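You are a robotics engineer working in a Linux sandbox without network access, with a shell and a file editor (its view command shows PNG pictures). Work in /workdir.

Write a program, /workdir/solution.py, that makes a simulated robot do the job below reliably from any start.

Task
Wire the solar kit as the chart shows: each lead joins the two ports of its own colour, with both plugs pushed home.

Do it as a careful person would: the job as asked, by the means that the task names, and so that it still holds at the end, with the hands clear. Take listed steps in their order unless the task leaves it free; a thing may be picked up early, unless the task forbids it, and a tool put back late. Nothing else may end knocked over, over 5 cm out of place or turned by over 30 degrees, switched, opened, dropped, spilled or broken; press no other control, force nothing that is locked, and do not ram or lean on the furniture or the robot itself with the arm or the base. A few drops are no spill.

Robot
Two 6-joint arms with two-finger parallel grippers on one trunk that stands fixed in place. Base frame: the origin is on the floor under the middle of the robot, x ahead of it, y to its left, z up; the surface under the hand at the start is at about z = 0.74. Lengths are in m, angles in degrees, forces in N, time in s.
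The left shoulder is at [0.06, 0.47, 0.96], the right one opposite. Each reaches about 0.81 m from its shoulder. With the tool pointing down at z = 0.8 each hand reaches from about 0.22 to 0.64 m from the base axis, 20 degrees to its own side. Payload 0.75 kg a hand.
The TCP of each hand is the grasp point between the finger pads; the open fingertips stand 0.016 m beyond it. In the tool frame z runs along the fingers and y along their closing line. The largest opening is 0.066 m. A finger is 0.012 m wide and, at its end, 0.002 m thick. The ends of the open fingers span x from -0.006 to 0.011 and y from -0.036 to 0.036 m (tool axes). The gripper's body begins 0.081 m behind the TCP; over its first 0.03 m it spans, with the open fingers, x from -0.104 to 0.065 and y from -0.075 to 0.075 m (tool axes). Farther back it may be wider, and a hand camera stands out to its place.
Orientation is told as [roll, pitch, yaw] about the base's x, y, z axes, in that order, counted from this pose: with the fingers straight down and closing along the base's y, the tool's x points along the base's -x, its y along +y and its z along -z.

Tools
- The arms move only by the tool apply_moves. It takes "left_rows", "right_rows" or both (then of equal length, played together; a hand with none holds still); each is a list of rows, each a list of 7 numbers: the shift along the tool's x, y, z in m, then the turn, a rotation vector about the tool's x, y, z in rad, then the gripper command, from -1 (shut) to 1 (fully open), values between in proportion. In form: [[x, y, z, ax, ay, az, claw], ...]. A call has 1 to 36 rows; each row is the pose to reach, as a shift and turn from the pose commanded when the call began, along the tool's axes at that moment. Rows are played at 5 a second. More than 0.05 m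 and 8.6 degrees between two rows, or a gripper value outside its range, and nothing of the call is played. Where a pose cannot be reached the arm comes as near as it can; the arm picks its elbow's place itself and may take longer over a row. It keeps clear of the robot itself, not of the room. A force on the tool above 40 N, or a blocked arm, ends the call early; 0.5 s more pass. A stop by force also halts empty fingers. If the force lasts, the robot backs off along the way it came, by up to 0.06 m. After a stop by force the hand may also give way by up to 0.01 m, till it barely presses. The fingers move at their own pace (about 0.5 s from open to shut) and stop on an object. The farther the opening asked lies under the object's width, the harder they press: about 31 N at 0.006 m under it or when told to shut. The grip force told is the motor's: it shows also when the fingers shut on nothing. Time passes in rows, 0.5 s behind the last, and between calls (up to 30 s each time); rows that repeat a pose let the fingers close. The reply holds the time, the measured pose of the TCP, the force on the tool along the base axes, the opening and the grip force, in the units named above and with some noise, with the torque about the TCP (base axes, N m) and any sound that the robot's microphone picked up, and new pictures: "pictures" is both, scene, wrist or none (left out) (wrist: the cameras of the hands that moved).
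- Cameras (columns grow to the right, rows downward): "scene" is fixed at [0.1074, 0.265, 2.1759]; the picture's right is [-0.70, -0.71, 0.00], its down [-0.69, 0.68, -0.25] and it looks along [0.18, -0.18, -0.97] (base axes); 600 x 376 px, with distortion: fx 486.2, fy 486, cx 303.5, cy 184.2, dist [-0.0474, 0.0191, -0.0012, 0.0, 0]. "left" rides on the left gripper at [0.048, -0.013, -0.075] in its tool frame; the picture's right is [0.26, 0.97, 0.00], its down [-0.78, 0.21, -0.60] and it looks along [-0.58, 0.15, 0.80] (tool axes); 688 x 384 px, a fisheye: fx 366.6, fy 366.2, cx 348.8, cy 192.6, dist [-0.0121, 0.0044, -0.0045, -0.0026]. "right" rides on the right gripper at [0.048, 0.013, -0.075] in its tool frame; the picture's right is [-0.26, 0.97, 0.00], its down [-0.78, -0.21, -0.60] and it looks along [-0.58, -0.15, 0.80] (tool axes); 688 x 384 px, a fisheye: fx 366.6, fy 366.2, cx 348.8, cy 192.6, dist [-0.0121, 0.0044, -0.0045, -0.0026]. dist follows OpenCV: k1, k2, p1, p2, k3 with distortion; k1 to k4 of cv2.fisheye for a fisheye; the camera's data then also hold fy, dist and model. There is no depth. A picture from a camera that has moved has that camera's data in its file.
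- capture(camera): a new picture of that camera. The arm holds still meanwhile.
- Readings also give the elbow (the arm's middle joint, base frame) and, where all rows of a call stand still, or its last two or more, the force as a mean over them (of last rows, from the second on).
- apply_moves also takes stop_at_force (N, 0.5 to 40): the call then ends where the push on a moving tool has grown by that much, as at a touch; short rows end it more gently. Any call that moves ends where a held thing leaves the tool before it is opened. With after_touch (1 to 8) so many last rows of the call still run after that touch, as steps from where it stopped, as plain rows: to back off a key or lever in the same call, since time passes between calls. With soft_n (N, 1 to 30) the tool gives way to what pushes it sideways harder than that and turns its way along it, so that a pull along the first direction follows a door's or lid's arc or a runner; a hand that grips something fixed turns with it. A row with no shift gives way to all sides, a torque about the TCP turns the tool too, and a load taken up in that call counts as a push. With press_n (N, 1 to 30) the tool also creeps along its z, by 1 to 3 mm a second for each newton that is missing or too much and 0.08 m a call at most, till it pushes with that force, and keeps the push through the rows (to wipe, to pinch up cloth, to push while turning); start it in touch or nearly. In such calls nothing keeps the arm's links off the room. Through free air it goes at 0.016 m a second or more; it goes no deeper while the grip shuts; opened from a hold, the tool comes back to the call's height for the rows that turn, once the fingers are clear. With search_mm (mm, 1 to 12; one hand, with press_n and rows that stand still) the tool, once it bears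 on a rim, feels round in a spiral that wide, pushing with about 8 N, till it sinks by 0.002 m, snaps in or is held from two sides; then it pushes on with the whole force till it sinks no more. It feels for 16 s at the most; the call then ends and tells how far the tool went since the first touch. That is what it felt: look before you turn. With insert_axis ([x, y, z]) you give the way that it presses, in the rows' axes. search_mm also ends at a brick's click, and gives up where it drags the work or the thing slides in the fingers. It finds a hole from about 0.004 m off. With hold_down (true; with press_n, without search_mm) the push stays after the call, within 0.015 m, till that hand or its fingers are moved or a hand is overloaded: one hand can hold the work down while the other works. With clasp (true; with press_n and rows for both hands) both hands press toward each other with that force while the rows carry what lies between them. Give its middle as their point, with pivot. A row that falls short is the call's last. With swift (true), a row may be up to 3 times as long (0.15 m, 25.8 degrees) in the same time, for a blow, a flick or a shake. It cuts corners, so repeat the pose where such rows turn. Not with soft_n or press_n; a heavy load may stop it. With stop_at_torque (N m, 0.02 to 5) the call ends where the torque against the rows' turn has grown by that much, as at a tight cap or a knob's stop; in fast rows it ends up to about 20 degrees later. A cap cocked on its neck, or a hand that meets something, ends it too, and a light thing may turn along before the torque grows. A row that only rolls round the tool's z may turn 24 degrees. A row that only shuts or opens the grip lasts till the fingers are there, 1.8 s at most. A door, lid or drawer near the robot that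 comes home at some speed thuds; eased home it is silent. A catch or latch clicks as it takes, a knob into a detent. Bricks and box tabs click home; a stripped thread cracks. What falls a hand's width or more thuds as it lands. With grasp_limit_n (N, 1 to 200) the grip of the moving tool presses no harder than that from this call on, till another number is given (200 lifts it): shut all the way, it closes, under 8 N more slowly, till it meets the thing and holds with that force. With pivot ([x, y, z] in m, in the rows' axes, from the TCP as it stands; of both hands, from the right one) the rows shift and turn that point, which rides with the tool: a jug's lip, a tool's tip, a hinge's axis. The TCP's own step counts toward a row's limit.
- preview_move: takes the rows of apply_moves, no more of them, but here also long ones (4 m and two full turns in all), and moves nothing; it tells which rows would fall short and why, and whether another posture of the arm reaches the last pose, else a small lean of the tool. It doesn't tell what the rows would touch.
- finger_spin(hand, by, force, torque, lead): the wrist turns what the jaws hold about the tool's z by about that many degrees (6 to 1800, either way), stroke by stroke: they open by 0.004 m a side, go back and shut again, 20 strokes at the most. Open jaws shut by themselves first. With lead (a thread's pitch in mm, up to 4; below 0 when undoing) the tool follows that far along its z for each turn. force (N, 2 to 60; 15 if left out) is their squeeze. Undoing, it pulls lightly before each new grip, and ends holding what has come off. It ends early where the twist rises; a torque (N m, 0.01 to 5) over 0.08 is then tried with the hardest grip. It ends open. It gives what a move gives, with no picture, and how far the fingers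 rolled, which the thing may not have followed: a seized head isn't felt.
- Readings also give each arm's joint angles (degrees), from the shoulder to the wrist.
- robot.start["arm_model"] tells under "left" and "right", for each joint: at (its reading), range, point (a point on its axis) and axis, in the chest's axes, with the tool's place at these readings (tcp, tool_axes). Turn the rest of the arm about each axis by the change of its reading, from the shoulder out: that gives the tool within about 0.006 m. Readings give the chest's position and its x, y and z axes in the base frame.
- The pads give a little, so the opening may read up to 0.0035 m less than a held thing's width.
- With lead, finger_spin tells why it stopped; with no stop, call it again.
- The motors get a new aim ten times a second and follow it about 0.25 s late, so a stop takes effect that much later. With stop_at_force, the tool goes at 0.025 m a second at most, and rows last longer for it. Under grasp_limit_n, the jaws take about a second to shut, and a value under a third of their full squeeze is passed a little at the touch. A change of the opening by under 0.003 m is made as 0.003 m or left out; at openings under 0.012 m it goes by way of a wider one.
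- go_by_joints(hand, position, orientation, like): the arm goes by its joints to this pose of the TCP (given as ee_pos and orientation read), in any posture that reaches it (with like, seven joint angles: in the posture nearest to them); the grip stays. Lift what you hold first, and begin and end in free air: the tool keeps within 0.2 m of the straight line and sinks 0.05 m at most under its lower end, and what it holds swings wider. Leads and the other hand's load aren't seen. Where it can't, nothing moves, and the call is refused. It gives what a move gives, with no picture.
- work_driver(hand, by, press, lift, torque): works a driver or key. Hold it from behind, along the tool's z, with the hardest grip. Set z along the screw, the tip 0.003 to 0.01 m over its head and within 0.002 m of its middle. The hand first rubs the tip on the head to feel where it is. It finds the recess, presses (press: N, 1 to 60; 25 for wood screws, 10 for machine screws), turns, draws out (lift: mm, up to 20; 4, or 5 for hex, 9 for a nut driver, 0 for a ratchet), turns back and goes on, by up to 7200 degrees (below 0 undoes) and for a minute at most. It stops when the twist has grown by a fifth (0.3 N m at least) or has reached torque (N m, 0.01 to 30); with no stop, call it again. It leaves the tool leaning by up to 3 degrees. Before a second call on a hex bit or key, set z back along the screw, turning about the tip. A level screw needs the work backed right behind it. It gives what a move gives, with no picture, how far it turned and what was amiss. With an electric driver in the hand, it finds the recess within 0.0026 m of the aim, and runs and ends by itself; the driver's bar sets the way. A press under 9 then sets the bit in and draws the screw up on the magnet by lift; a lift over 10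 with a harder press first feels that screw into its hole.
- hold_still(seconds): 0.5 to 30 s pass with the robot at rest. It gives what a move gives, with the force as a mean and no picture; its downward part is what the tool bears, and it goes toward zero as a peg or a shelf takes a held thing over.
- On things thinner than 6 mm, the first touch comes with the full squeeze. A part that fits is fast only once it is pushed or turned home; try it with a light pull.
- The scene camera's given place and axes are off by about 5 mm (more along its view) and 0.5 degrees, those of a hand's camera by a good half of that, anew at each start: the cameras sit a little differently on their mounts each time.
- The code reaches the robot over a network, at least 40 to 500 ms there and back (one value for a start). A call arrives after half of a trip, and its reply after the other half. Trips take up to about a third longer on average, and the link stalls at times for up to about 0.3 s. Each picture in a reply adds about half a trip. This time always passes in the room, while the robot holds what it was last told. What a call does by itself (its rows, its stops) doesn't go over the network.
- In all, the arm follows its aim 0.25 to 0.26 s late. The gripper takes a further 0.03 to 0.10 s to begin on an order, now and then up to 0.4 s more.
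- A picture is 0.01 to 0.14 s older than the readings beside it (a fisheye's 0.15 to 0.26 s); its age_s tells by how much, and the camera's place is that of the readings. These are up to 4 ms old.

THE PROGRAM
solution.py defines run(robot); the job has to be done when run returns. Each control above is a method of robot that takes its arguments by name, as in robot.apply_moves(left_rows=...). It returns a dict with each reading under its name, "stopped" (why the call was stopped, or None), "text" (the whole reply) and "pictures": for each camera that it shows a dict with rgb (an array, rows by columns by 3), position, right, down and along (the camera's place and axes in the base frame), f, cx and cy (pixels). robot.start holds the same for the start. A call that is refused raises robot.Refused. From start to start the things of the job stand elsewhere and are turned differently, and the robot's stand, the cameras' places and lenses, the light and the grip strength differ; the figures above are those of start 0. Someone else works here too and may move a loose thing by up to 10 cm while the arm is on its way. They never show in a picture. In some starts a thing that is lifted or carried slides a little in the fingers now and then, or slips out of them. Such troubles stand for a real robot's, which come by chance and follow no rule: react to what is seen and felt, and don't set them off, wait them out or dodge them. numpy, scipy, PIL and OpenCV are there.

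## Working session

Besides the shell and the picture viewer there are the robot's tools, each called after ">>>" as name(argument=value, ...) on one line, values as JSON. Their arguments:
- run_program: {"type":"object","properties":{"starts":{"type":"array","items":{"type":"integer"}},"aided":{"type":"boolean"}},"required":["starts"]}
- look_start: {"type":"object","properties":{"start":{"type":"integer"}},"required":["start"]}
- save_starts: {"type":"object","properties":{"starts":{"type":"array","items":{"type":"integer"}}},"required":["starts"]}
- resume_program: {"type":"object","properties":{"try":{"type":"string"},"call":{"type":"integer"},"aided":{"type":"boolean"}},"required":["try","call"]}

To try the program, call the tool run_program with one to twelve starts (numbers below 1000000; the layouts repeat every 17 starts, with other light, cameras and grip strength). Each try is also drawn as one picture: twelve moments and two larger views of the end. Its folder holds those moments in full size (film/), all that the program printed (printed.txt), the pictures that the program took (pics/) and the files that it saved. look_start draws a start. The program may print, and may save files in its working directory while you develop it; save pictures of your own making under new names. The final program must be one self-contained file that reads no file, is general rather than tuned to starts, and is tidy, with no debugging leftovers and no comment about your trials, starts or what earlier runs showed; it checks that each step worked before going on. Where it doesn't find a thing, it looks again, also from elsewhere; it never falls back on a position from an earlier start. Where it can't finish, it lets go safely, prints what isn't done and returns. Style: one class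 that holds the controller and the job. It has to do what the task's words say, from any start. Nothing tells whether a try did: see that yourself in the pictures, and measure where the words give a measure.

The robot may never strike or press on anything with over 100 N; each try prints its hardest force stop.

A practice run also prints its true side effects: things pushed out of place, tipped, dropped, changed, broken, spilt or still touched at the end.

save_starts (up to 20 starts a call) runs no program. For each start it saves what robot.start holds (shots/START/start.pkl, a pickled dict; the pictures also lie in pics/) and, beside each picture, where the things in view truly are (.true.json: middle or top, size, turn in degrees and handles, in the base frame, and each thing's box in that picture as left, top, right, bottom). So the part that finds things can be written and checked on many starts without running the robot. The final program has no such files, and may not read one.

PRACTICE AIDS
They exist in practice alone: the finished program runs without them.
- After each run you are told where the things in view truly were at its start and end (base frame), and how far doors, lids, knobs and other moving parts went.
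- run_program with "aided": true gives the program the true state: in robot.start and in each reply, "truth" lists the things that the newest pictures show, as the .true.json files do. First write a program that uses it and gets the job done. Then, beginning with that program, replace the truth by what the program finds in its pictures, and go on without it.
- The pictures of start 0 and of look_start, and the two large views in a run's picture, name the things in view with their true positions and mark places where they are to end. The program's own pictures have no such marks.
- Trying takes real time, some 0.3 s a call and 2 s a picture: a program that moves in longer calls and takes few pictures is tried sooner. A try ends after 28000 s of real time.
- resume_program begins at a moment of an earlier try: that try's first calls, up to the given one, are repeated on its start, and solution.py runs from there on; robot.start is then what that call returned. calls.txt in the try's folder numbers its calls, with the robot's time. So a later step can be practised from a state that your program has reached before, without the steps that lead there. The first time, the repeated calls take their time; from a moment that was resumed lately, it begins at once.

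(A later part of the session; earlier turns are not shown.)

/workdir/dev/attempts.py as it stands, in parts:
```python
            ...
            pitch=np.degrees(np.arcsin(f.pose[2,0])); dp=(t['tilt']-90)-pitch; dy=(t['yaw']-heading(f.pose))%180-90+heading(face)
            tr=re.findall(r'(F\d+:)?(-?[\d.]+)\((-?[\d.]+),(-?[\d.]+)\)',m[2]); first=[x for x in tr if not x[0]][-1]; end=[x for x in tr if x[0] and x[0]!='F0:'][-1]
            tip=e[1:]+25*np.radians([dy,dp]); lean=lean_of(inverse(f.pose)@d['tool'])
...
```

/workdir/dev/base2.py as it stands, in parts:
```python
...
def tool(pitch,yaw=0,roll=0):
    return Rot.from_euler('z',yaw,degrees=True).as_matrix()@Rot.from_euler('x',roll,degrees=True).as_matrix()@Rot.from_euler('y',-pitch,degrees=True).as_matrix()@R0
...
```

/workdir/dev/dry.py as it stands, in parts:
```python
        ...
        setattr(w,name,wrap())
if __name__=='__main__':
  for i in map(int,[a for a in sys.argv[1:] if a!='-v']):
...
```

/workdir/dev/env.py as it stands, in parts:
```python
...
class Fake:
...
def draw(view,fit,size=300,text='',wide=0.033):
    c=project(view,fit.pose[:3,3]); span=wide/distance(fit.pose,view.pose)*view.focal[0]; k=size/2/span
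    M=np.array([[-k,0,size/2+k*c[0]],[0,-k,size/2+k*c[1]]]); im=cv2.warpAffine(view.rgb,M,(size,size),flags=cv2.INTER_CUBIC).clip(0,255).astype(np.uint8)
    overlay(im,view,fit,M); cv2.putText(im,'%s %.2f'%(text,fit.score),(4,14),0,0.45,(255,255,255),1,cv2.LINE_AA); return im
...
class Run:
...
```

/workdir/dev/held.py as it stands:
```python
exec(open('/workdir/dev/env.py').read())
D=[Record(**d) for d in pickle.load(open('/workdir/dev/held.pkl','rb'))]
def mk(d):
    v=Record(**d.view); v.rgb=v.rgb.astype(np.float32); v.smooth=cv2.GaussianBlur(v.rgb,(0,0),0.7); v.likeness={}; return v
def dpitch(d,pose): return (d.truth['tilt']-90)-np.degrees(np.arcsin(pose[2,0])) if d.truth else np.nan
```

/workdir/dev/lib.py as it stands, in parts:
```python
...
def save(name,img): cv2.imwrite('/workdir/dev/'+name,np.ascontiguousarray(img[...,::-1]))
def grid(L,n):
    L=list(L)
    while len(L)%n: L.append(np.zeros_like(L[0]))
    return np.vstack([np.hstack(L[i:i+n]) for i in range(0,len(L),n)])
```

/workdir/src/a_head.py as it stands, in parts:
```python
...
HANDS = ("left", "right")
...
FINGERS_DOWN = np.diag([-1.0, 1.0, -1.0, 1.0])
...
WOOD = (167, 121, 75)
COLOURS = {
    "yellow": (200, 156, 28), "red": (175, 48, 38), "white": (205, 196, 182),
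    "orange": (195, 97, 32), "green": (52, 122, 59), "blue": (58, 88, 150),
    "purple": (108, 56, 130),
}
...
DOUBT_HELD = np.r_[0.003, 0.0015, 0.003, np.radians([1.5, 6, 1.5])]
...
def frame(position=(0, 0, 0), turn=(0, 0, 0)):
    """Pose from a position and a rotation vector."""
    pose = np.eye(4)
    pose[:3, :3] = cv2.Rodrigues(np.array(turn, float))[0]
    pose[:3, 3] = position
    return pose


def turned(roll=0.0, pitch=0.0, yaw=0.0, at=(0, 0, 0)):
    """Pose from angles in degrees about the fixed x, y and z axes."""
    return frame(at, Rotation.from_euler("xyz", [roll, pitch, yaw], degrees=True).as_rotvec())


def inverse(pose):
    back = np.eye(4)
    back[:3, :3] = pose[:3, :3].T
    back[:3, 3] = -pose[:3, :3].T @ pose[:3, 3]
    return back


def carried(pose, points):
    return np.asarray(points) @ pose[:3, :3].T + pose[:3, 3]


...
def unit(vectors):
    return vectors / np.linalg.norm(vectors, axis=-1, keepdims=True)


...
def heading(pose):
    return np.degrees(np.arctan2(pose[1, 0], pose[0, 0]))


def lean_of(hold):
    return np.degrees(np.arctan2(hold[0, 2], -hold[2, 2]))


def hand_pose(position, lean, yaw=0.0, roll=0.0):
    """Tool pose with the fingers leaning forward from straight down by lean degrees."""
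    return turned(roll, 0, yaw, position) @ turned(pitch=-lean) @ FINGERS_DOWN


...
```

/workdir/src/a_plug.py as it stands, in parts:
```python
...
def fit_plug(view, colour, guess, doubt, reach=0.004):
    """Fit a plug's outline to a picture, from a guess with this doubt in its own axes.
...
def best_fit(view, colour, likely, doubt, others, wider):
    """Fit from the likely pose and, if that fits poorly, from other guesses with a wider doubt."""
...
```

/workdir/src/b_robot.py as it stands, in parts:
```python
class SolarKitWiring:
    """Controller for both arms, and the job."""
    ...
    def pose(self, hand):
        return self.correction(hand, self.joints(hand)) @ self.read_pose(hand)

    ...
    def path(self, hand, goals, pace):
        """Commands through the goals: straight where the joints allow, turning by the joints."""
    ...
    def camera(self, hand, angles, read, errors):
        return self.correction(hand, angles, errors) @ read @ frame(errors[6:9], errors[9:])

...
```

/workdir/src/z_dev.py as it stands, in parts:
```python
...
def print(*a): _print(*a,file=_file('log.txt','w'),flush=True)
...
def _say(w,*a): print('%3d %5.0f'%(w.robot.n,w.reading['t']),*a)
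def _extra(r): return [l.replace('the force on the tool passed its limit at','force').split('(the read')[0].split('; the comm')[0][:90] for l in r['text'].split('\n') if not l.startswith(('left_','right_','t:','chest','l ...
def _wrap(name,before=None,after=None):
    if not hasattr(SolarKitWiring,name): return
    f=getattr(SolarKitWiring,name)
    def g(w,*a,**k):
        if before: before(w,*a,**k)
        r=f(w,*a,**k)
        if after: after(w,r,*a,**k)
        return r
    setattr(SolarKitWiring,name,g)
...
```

View /workdir/dev/o.png

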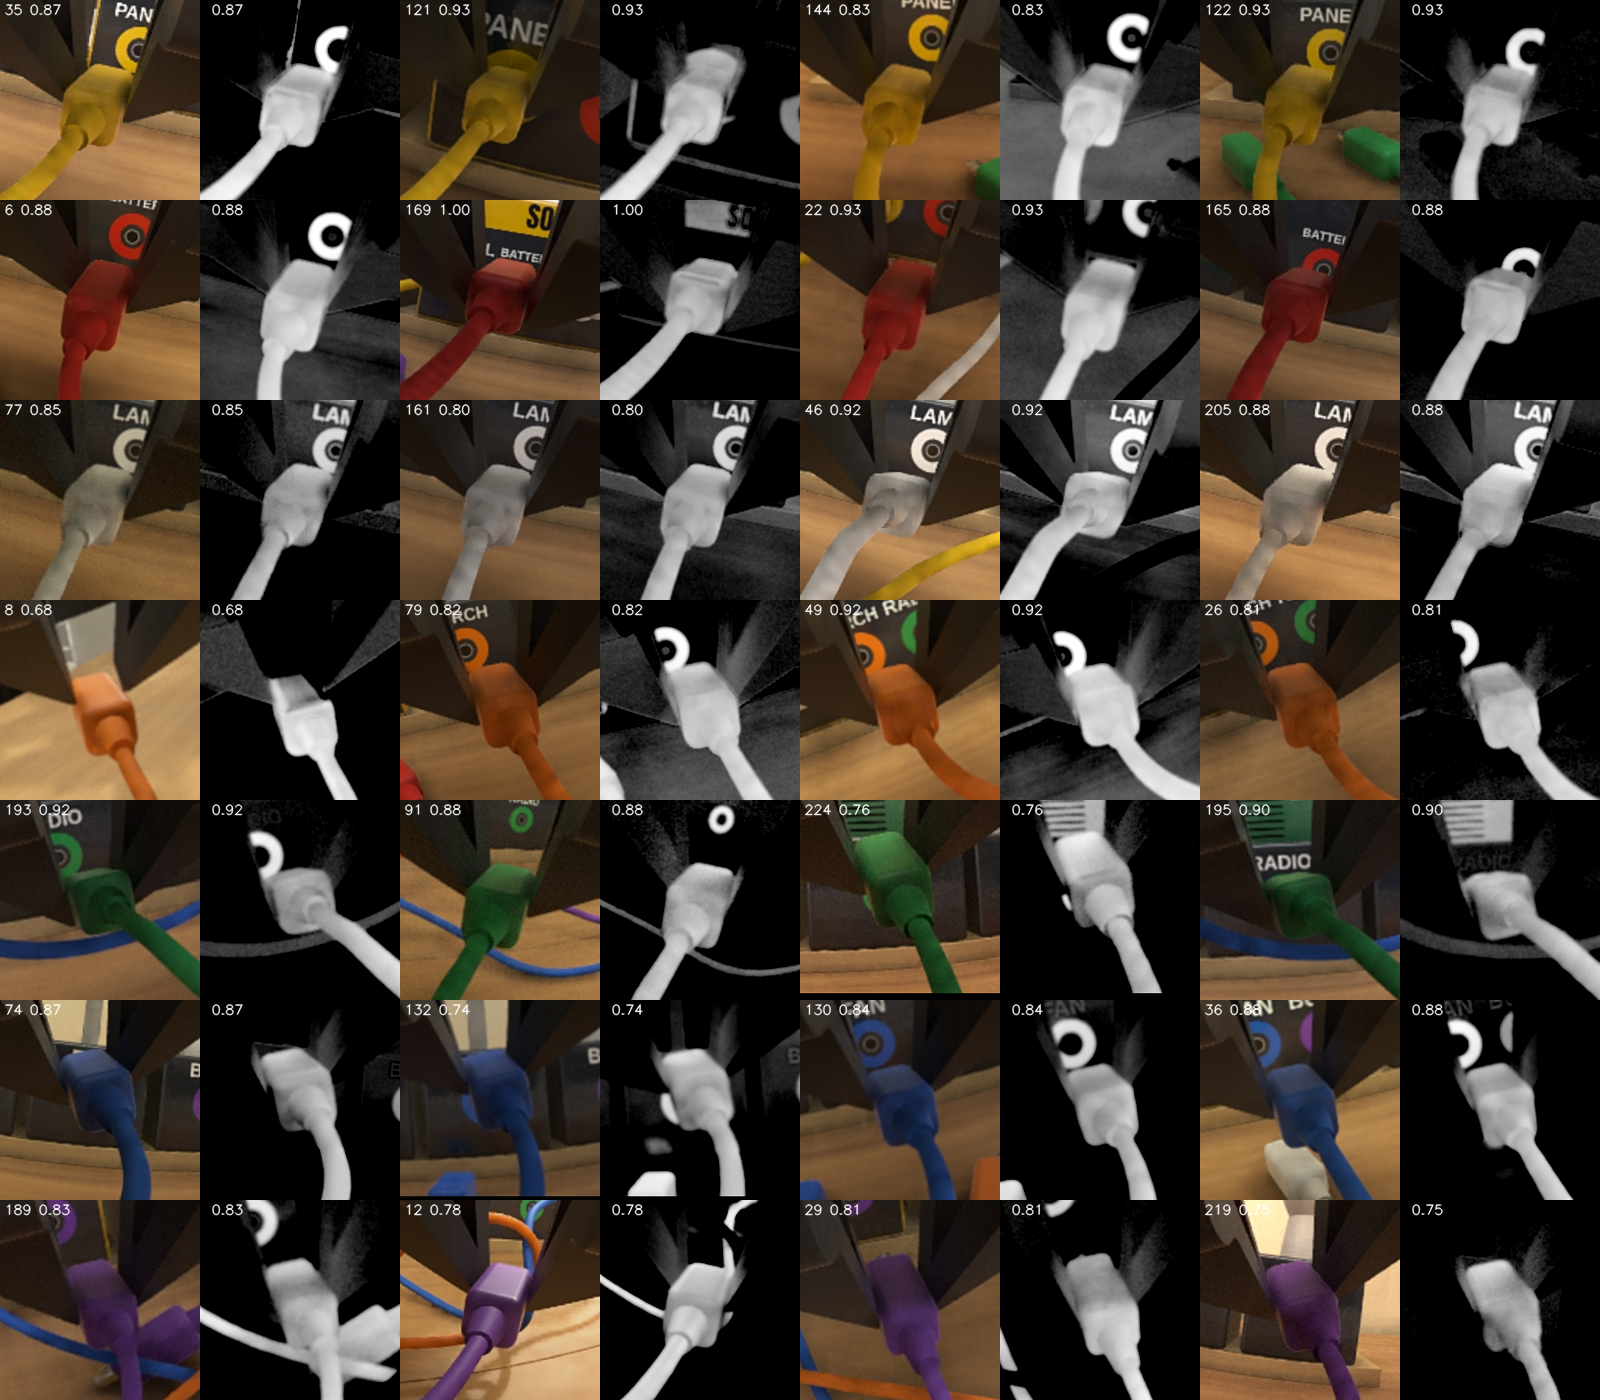

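```bash
cd /workdir && cat > dev/newfit.py <<'E'
GREY = (200, 185, 165)
OTHERS=True; FLOOR=0.12; GAIN=0.1
def likeness(rgb, colour):
    """How much of a lead's colour the pixels hold, beyond what wood, gloss or other leads could."""
    own = np.float32(COLOURS[colour])
    others = [WOOD, GREY][:1 + (colour != "white")] + [value for name, value in COLOURS.items() if name not in (colour, "white") and OTHERS]
    others = unit(np.float32(others))
    tests = own - (others @ own)[:, None] * others
    amount = (rgb @ (tests.T / (tests @ own))).min(-1)
    if colour == "white":
        amount = np.minimum(amount, rgb.sum(-1) / own.sum() - 0.12)
    return GAIN * np.log(amount.clip(0) + FLOOR)

def squared(hold):
    """nominal lateral"""
    h = hand_pose((0, 0, 0), lean_of(hold)); h[[0, 2], 3] = hold[[0, 2], 3]; return h
def fit_held(view, colour, tool, hold):
    likely = tool @ inverse(squared(hold))
    slid = [likely @ turned(pitch=pitch, at=(x, 0, 0)) for x, pitch in product((-0.006, 0, 0.006), (-20, 0, 20))]
    return best_fit(view, colour, likely, DOUBT_HELD, slid, DOUBT_HELD)
E
cat > dev/t.py <<'E'
exec(open('/workdir/dev/held.py').read()); exec(open('/workdir/dev/newfit.py').read())
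def err(d,pose):
    t=d.truth
    if not t or abs((t['yaw']-heading(d.tool@FINGERS_DOWN))%180-90)>25: return np.full(5,np.nan)
    return np.r_[(t['centre']-pose[:3,3])*1000,dpitch(d,pose),(t['yaw']-heading(pose))%180-90]
def report(name,P):
    E=np.array([err(d,p.pose) for d,p in zip(D,P)]); ok=~np.isnan(E[:,0]); E=E[ok]
    tip=E[:,1:3]+25*np.radians(E[:,[4,3]])
    print(name,'n',ok.sum(),'med',np.median(E,0),'mad',1.48*np.median(np.abs(E-np.median(E,0)),0),'|dp|>3:',(np.abs(E[:,3])>3).sum(),'>6:',(np.abs(E[:,3])>6).sum(),'tipz>2:',(np.abs(tip[:,1]-0.4)>2).sum(),'score',np.percentile([p.score for p in P],[2,10,50]))
if __name__=='__main__':
  V=[mk(d) for d in D]
  report('old',D)
  for OTHERS,FLOOR,GAIN in ((True,0.12,0.1),(False,0.12,0.1),(True,0.12,0.06),(True,0.3,0.12)):
    for v in V: v.likeness={}
    P=[fit_held(v,d.colour,d.tool,inverse(d.guess)@d.tool) for v,d in zip(V,D)]
    report(str((OTHERS,FLOOR,GAIN)),P)
E
cp dev/t.py dev/heldeval.py; time python dev/t.py
```

```text
old n 144 med [-2.02  0.86  1.03 -0.09  0.57] mad [4.83 3.22 0.97 1.53 1.2 ] |dp|>3: 30 >6: 25 tipz>2: 38 score [0.68 0.75 0.86]
(True, 0.12, 0.1) n 144 med [-1.43  0.71  0.53 -0.21  0.03] mad [4.94 3.34 0.81 0.86 0.96] |dp|>3: 22 >6: 16 tipz>2: 21 score [0.5  0.7  0.82]
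(False, 0.12, 0.1) n 144 med [-1.98  0.79  0.6  -0.27  0.01] mad [4.12 3.35 0.83 0.88 0.98] |dp|>3: 20 >6: 15 tipz>2: 18 score [0.46 0.7  0.82]
(True, 0.12, 0.06) n 144 med [-1.39  0.68  0.51 -0.24  0.06] mad [4.57 3.46 0.82 0.96 0.96] |dp|>3: 24 >6: 18 tipz>2: 23 score [0.43 0.64 0.78]
(True, 0.3, 0.12) n 144 med [-1.99  0.68  0.73 -0.28  0.01] mad [4.38 3.32 0.89 0.84 0.99] |dp|>3: 25 >6: 19 tipz>2: 25 score [0.37 0.68 0.8 ]
real	0m57.569s
user	0m55.059s
sys	0m2.117s
```

```bash
cd /workdir && cat > dev/t1.py <<'E'
__name__='x'; exec(open('/workdir/dev/heldeval.py').read())
OTHERS=False
L=[]
for i,d in enumerate(D):
    if not d.truth: continue
    v=mk(d); p=fit_held(v,d.colour,d.tool,inverse(d.guess)@d.tool); e=err(d,p.pose)
    if abs(e[3])>3 or p.score<0.6: L.append(draw(v,p,230,'%d g%.0f L%.0f dp%+.0f'%(i,lean_of(inverse(d.guess)@d.tool),lean_of(inverse(p.pose)@d.tool),e[3]),0.028))
save('o.png',grid(L[:35],7))
E
python dev/t1.py
```

```text
(no output)
```

View /workdir/dev/o.png

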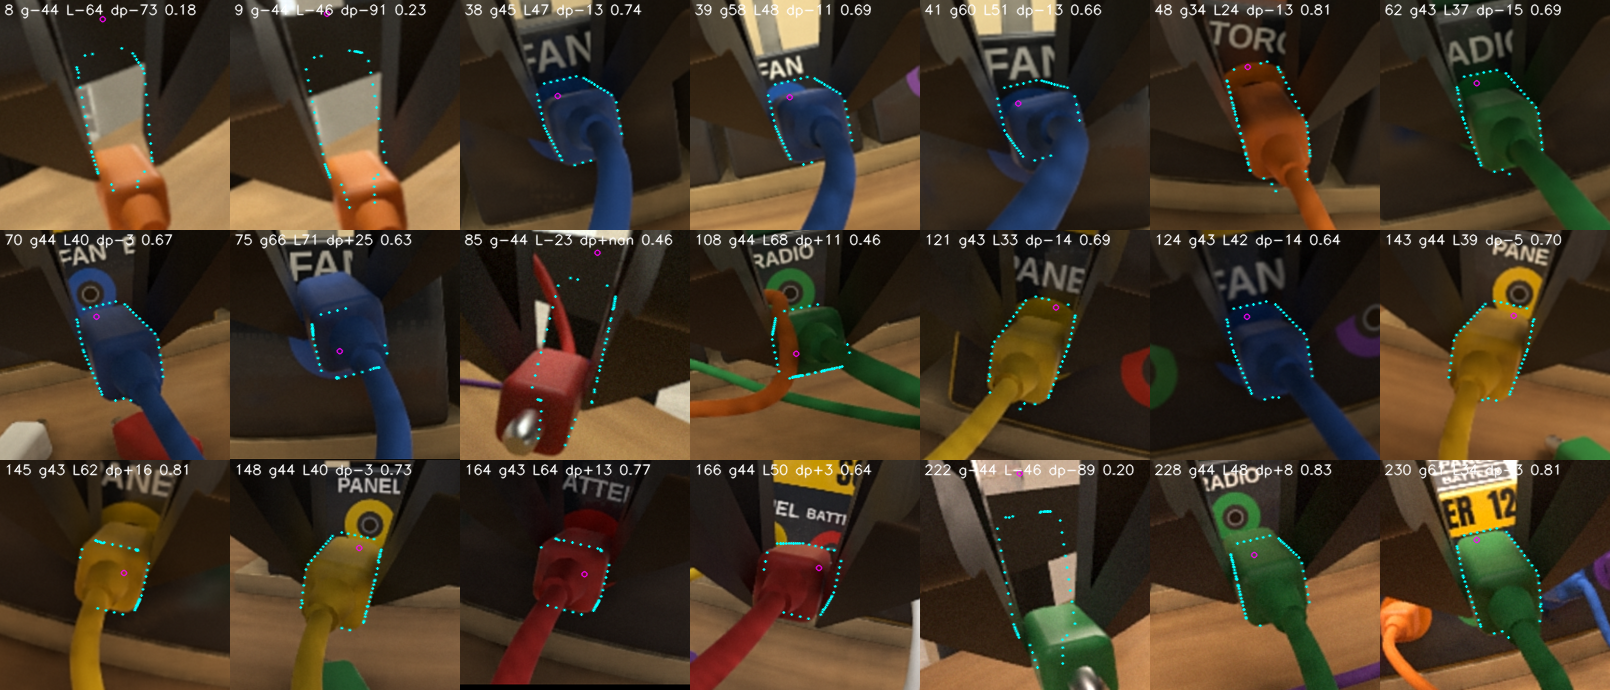

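```bash
cd /workdir && python - <<'E'
s=open('/workdir/dev/heldeval.py').read()
s=s[:s.index("if __name__")]
s=s.replace("def err(","D=[d for d in D if carried(inverse(d.face),d.guess[:3,3])[0]<-0.045 and lean_of(inverse(d.guess)@d.tool)>0]\ndef err(")
open('/workdir/dev/heldeval.py','w').write(s)
E
cat > dev/t1.py <<'E'
exec(open('/workdir/dev/heldeval.py').read())
V=[mk(d) for d in D]
report('old',D)
def fit2(view,colour,tool,hold):
    likely = tool @ inverse(squared(hold))
    fits=[fit_plug(view,colour,likely @ turned(pitch=pitch, at=(x, 0, 0)),DOUBT_HELD) for x, pitch in product((0,), (0,-9,9))]
    best=max(fits,key=lambda f:f.score+0.03*(f is fits[0]))
    if best.score<0.7:
        best=max([best]+[fit_plug(view,colour,likely @ turned(pitch=pitch, at=(x, 0, 0)),DOUBT_HELD) for x, pitch in product((-0.006,0.006), (0,-18,18))],key=lambda f:f.score+0.05*(f is best))
    return best
for OTHERS,FLOOR,GAIN in ((False,0.12,0.1),(True,0.12,0.1),(False,0.06,0.07),(False,0.12,0.06)):
  for v in V: v.likeness={}
  for f in (fit_held,fit2):
    P=[f(v,d.colour,d.tool,inverse(d.guess)@d.tool) for v,d in zip(V,D)]
    report(str((OTHERS,FLOOR,GAIN))+f.__name__,P)
E
python dev/t1.py
```

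```text
old n 123 med [-2.61  0.83  1.1   0.06  0.51] mad [3.61 3.33 1.02 1.5  1.1 ] |dp|>3: 27 >6: 22 tipz>2: 32 score [0.7  0.75 0.87]
(False, 0.12, 0.1)fit_held n 123 med [-2.03  0.8   0.63 -0.25  0.13] mad [3.86 3.3  0.71 0.77 0.86] |dp|>3: 8 >6: 3 tipz>2: 6 score [0.65 0.72 0.84]
(False, 0.12, 0.1)fit2 n 123 med [-2.02  0.8   0.63 -0.23  0.04] mad [3.7  3.26 0.77 0.69 0.94] |dp|>3: 7 >6: 2 tipz>2: 4 score [0.66 0.72 0.83]
(True, 0.12, 0.1)fit_held n 123 med [-1.85  0.74  0.62 -0.21  0.11] mad [4.35 3.3  0.84 0.81 0.84] |dp|>3: 13 >6: 7 tipz>2: 11 score [0.65 0.71 0.83]
(True, 0.12, 0.1)fit2 n 123 med [-1.61  0.72  0.62 -0.16  0.03] mad [4.35 3.25 0.86 0.76 0.93] |dp|>3: 12 >6: 5 tipz>2: 9 score [0.67 0.72 0.84]
(False, 0.06, 0.07)fit_held n 123 med [-1.86  0.76  0.59 -0.29  0.11] mad [4.04 3.33 0.79 0.83 0.89] |dp|>3: 8 >6: 3 tipz>2: 8 score [0.61 0.72 0.82]
(False, 0.06, 0.07)fit2 n 123 med [-1.7   0.81  0.58 -0.29  0.13] mad [3.85 3.3  0.76 0.76 0.89] |dp|>3: 5 >6: 1 tipz>2: 3 score [0.65 0.73 0.82]
(False, 0.12, 0.06)fit_held n 123 med [-1.94  0.8   0.6  -0.28  0.1 ] mad [3.86 3.36 0.74 0.75 0.9 ] |dp|>3: 7 >6: 2 tipz>2: 7 score [0.58 0.69 0.79]
(False, 0.12, 0.06)fit2 n 123 med [-1.98  0.76  0.61 -0.21  0.1 ] mad [3.71 3.24 0.76 0.7  0.88] |dp|>3: 6 >6: 2 tipz>2: 5 score [0.58 0.69 0.79]
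```

```bash
cd /workdir && cat > dev/t1.py <<'E'
exec(open('/workdir/dev/heldeval.py').read())
OTHERS,FLOOR,GAIN=False,0.08,0.08
def fit2(view,colour,tool,hold):
    likely = tool @ inverse(squared(hold))
    fits=[fit_plug(view,colour,likely @ turned(pitch=pitch, at=(x, 0, 0)),DOUBT_HELD) for x, pitch in product((0,), (0,-9,9))]
    best=max(fits,key=lambda f:f.score+0.03*(f is fits[0]))
    if best.score<0.7:
        best=max([best]+[fit_plug(view,colour,likely @ turned(pitch=pitch, at=(x, 0, 0)),DOUBT_HELD) for x, pitch in product((-0.006,0.006), (0,-18,18))],key=lambda f:f.score+0.05*(f is best))
    return best
L=[];M=[]
for i,d in enumerate(D):
    v=mk(d); p=fit2(v,d.colour,d.tool,inverse(d.guess)@d.tool); e=err(d,p.pose)
    im=draw(v,p,200,'%d g%.0f L%.0f dp%+.0f'%(i,lean_of(inverse(d.guess)@d.tool),lean_of(inverse(p.pose)@d.tool),e[3]),0.028)
    if abs(e[3])>3: L.append(im)
    elif not d.truth: M.append(im)
save('o.png',grid((L+M[::2])[:40],8))
E
python dev/t1.py
sed -i 's/^bad=\[\]/if os.environ.get("X"): exec(open("\/workdir\/dev\/newfit.py").read()); exec(os.environ["X"])\nbad=[]/' dev/scans.py
cp dev/o.png dev/o2.png
(python dev/scans.py 014_start0 014_start4 014_start6 &
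X="OTHERS,FLOOR,GAIN=False,0.08,0.08" python dev/scans.py 014_start0 014_start4 014_start6 | sed 's/^/new /'; wait); X="OTHERS,FLOOR,GAIN=True,0.08,0.08" python dev/scans.py 014_start0 014_start4 014_start6
```

```text
new good 235 missed 10 other 61 s/scan 0.2620588068304391
good 237 missed 10 other 53 s/scan 0.2708472075133488
good 237 missed 10 other 56 s/scan 0.2941935288495031
```

View /workdir/dev/o2.png

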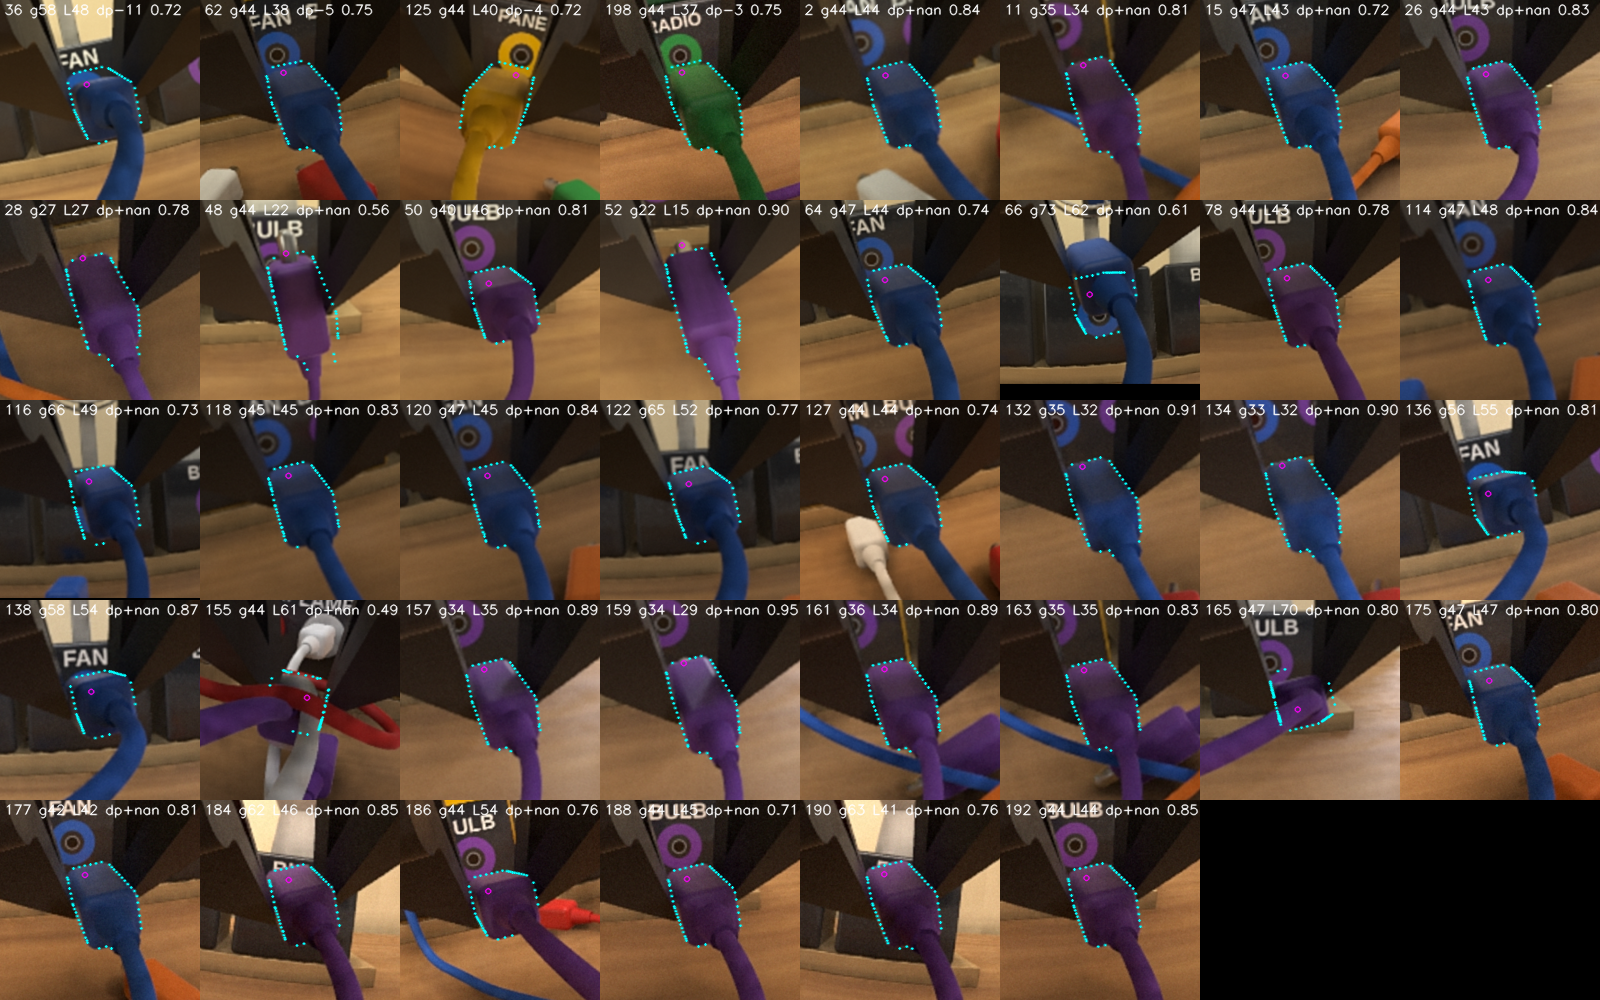

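```bash
cd /workdir && grep -h CAL runs/014_start*/log.txt | cut -c1-60; cat > dev/t.py <<'E'
exec(open('/workdir/dev/env.py').read())
def cal(w,sight,extra,nports):
    spread = np.r_[np.radians([1.5, 1, 1, 2, 3, 3]), [0.003] * 3, np.radians([0.35] * 3),extra]
    K=len(spread); stacks={}
    for hand in HANDS:
        seen=[s for s in sight if s['hand']==hand]; stacks[hand]=Record(**{k:np.array([s[k] for s in seen]) for k in seen[0]})
    def un(v): return dict(zip(HANDS,v[:2*K].reshape(2,K))),frame((v[2*K],0,0.782),(0,0,v[2*K+1])),v[2*K+2:]
    def cam(hand,seen,e): return frame(e[12:15],e[15:18])@w.camera(hand,seen.joints,seen.read,e[:12])
    def mis(v,raw=False):
        errors,face,along=un(v); parts=[]
        for hand,seen in stacks.items():
            eyes=cam(hand,seen,errors[hand]); off=face[:3,3]+np.outer(along[seen.port],face[:3,1])-eyes[:,:3,3]; local=np.einsum('nij,ni->nj',eyes[:,:3,:3],off)
            parts+=[(unit(local)-seen.ray).ravel()/0.002,(np.linalg.norm(local,axis=1)/seen.range-1)/0.03]
        r=np.concatenate(parts)
        if raw: return r
        return np.r_[r/(1+(r/2.8)**2)**0.25,errors['left']/spread,errors['right']/spread,v[2*K+1]/0.2]
    x0=np.r_[np.zeros(2*K),0.54,0,nports]
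    f=least_squares(mis,x0,x_scale=0.01,max_nfev=30); return f,un(f.x),mis(f.x,True)
for st in (0,1,2,4,5,6):
    R=Run('014_start%d'%st); e=R.log['end']; w=SolarKitWiring(Fake(st)); n=int([l for l in open(R.dir+'/log.txt') if 'CAL' in l][0].split()[3])
    for name,extra in (('none',[1e-6]*6),('z',[1e-6,1e-6,0.003,1e-6,1e-6,1e-6]),('tilt',[0.002,0.002,0.003,0.004,0.004,1e-6])):
        f,(er,face,al),r=cal(w,e['sightings'][:n],np.array(extra),[p['along'] for p in e['ports']])
        print(st,name,'cost %.0f rms %.2f'%(f.cost,np.sqrt((r**2).mean())),'x %.1f'%(face[0,3]*1000),*[(np.degrees(er[h][:6]).round(1),(er[h][6:9]*1000).round(1),(er[h][12:15]*1000).round(1)) for h in HANDS])
E
python dev/t.py | sed 's/array//g'
```

```text
 42    63 CAL 86 [526.5   0.  782.1] 0.16 yel386/8 red278/8 
781  1300 CAL 102 [525.6   0.  782.1] 0.21 yel386/8 red279/8
 21    28 CAL 48 [536.9   0.  782.1] -0.07 yel384/4 red276/4
1130  1812 CAL 65 [536.9   0.  782.2] -0.10 yel384/4 red276/
 21    29 CAL 52 [533.3   0.  780.9] -0.24 yel381/4 red272/4
383   564 CAL 106 [533.2   0.  776.5] -0.12 yel380/5 red272/
 42    57 CAL 93 [543.9   0.  782.7] 0.46 yel389/8 red281/9 
174   248 CAL 100 [543.4   0.  782.9] 0.49 yel389/9 red281/9
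 21    28 CAL 50 [537.    0.  781.9] 0.60 yel390/4 red282/5 
1090  1665 CAL 96 [537.    0.  781.7] 0.59 yel390/5 red282/7
 21    28 CAL 46 [528.1   0.  782. ] -0.09 yel383/4 red275/4
854  1396 CAL 59 [528.1   0.  781.9] -0.16 yel383/5 red275/4
0 none cost 18 rms 0.30 x 526.5 (([ 0.1, -0.2, -0.1, -0.6,  3.7,  1.4]), ([0.2, 0.4, 2.6]), ([-0., -0., -0.])) (([-0.4, -0.4,  0.5,  1.3,  1.8,  1. ]), ([-2.2, -0.2, -0.3]), ([0., 0., 0.]))
0 z cost 16 rms 0.27 x 526.5 (([ 0.1, -0.3, -0.2, -0.6,  3.9,  1.4]), ([0.6, 0.3, 1.8]), ([-0. , -0. , -2.5])) (([-0.4, -0.3,  0.5,  1.2,  1.7,  1.1]), ([-2.2, -0.2,  0.1]), ([0. , 0. , 1.6]))
0 tilt cost 15 rms 0.27 x 526.2 (([ 0.2, -0.3, -0.2, -0.6,  3.9,  1.3]), ([0.6, 0.3, 1.7]), ([-0.1, -0.8, -1.5])) (([-0.5, -0.2,  0.5,  1.2,  1.7,  1.1]), ([-2.2, -0.1,  0. ]), ([0.1, 0.8, 1.6]))
1 none cost 10 rms 0.25 x 536.9 (([-0.5,  0.1, -0.3,  1.4,  0.2,  0.5]), ([-0.3,  0.5,  4.6]), ([ 0., -0., -0.])) (([-0.4, -0.2,  0.3,  0.6, -0.7, -1.8]), ([-1.7, -0.9,  5.3]), ([-0.,  0., -0.]))
1 z cost 9 rms 0.24 x 536.9 (([-0.5,  0.1, -0.3,  1.4,  0.2,  0.5]), ([-0.2,  0.5,  4.5]), ([ 0. , -0. , -0.3])) (([-0.4, -0.3,  0.3,  0.7, -0.6, -1.8]), ([-1.9, -0.7,  5. ]), ([-0. ,  0. , -1.4]))
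1 tilt cost 9 rms 0.24 x 536.5 (([-0.5,  0.1, -0.3,  1.4,  0.2,  0.5]), ([-0.3,  0.6,  4.3]), ([ 0. , -0.4,  0.2])) (([-0.3, -0.2,  0.3,  0.7, -0.6, -1.8]), ([-1.9, -0.6,  4.9]), ([-0. ,  0.4, -0.8]))
2 none cost 35 rms 0.48 x 533.4 (([-1.3, -0. ,  0. ,  4.2,  0. , -1.6]), ([ 1.9,  0. , -4.6]), ([0., 0., 0.])) (([ 1.7,  0.8, -0.2, -5.8, -0.3,  1.1]), ([-2.6,  2.1, -2.7]), ([-0., -0.,  0.]))
2 z cost 25 rms 0.33 x 533.6 (([-1.4,  0.1,  0.1,  4.2, -0.1, -1.5]), ([ 1.5, -0.2, -3.6]), ([0. , 0. , 3.1])) (([ 1.7,  1.2, -0.1, -5.8, -0.7,  1.4]), ([-1.4,  1.8, -0.7]), ([-0. , -0. ,  6.9]))
2 tilt cost 21 rms 0.29 x 533.2 (([-1.5,  0.2,  0.1,  4.2, -0.1, -1.6]), ([ 1.5, -0.3, -3.6]), ([0.3, 0.8, 2.9])) (([ 1.4,  1. , -0.1, -5.9, -0.8,  1.3]), ([-1.7,  1.3, -0.1]), ([-0.3, -0.8,  2.8]))
4 none cost 22 rms 0.30 x 543.9 (([-1. ,  0.1, -0.4,  1.2, -0.8,  2.4]), ([2.3, 0.3, 1.2]), ([-0., -0., -0.])) (([-1.6,  0.2, -1. ,  4.8, -1.1,  0.2]), ([ 0.5, -0.8,  1.7]), ([ 0.,  0., -0.]))
4 z cost 18 rms 0.26 x 543.8 (([-1. , -0. , -0.5,  1.2, -0.7,  2.3]), ([2.7, 0.4, 0.4]), ([-0. ,  0. , -2.3])) (([-1.6,  0.1, -1. ,  4.8, -0.9,  0.1]), ([ 0.2, -0.9,  0.9]), ([ 0. , -0. , -2.3]))
4 tilt cost 17 rms 0.24 x 543.0 (([-0.8, -0.1, -0.4,  1.2, -0.7,  2.4]), ([2.5, 0.4, 0.2]), ([-0.1,  0.3, -1.6])) (([-1.3,  0.1, -0.9,  4.9, -0.9,  0.2]), ([ 0.5, -0.8,  0.5]), ([ 0.1, -0.3, -0.7]))
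5 none cost 18 rms 0.22 x 537.0 (([-0.3, -0. ,  0.2, -0.5,  0.5, -0.5]), ([ 3. , -1.5,  9.7]), ([ 0., -0., -0.])) (([ 0.8, -0.1,  0.2, -0.6, -2.4,  1.6]), ([ 1.2, -1.7, -9.9]), ([-0.,  0.,  0.]))
5 z cost 16 rms 0.20 x 537.0 (([-0.3, -0.1,  0.1, -0.5,  0.6, -0.5]), ([ 3.1, -1.5,  9.4]), ([ 0. , -0. , -1.2])) (([ 0.9,  0.1,  0.3, -0.7, -2.5,  1.7]), ([ 1.5, -1.7, -9.1]), ([-0. ,  0. ,  2.5]))
5 tilt cost 16 rms 0.21 x 537.1 (([-0.3, -0. ,  0.1, -0.5,  0.6, -0.5]), ([ 3.2, -1.5,  9.3]), ([ 0.1, -0.3, -0.6])) (([ 0.7,  0.1,  0.3, -0.7, -2.5,  1.7]), ([ 1.5, -1.7, -8.9]), ([-0.1,  0.3,  1.4]))
6 none cost 5 rms 0.16 x 528.1 (([ 1. ,  0.3, -0.3, -2. ,  1.5,  1.2]), ([-0.8,  0.8,  1.3]), ([-0., -0.,  0.])) (([-0.1, -0.1,  0.2, -0.2,  2. ,  0.5]), ([-0.8,  0.9,  4.3]), ([0., 0., 0.]))
6 z cost 5 rms 0.16 x 528.1 (([ 1. ,  0.3, -0.3, -2. ,  1.5,  1.2]), ([-0.8,  0.7,  1.4]), ([-0. , -0. ,  0.1])) (([-0.1, -0.1,  0.2, -0.2,  2. ,  0.5]), ([-0.8,  0.8,  4.3]), ([0. , 0. , 0.4]))
6 tilt cost 5 rms 0.15 x 528.3 (([ 0.9,  0.3, -0.3, -2. ,  1.5,  1.2]), ([-0.8,  0.7,  1.5]), ([-0.1, -0.1, -0.3])) (([-0.1, -0. ,  0.1, -0.2,  2. ,  0.4]), ([-0.8,  0.9,  4.3]), ([0.1, 0.1, 0.5]))
```

```bash
cd /workdir && grep -h "slip\|left the\|lost" runs/01[2-4]*/log.txt | cut -c1-200 | sort | uniq -c | sort -rn | head -20; cat > dev/t.py <<'E'
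exec(open('/workdir/dev/env.py').read())
import re,collections
C=collections.Counter()
for d in sorted(glob.glob('/workdir/runs/01[2-5]*')):
    R=Run(os.path.basename(d))
    for name,k,rep in R.log['calls']:
        for l in rep['text'].split('\n'):
            if not l.startswith(('left_','right_','t:','chest','left joints','right joints','stops so far','taken','truth')): C[re.sub(r'-?[\d.]+','#',l)[:260]]+=1
for l,n in C.most_common(40): print(n,l)
E
python dev/t.py
```

```text
      1 the purple plug has slipped
      1 the green plug has slipped
77 heard: snap
42 stopped in row # (right hand): the force on the tool passed its limit at # N (the readings are from after the stop); the commanded pose is now the measured one
14 stopped in row # (left hand): the force on the tool passed its limit at # N (the readings are from after the stop); the commanded pose is now the measured one
5 heard: pop
1 left hand out of reach, approached as far as the arm can: row # (row #: the arm can't take that pose from this posture; short by # m and # degrees)
1 heard: thud
```

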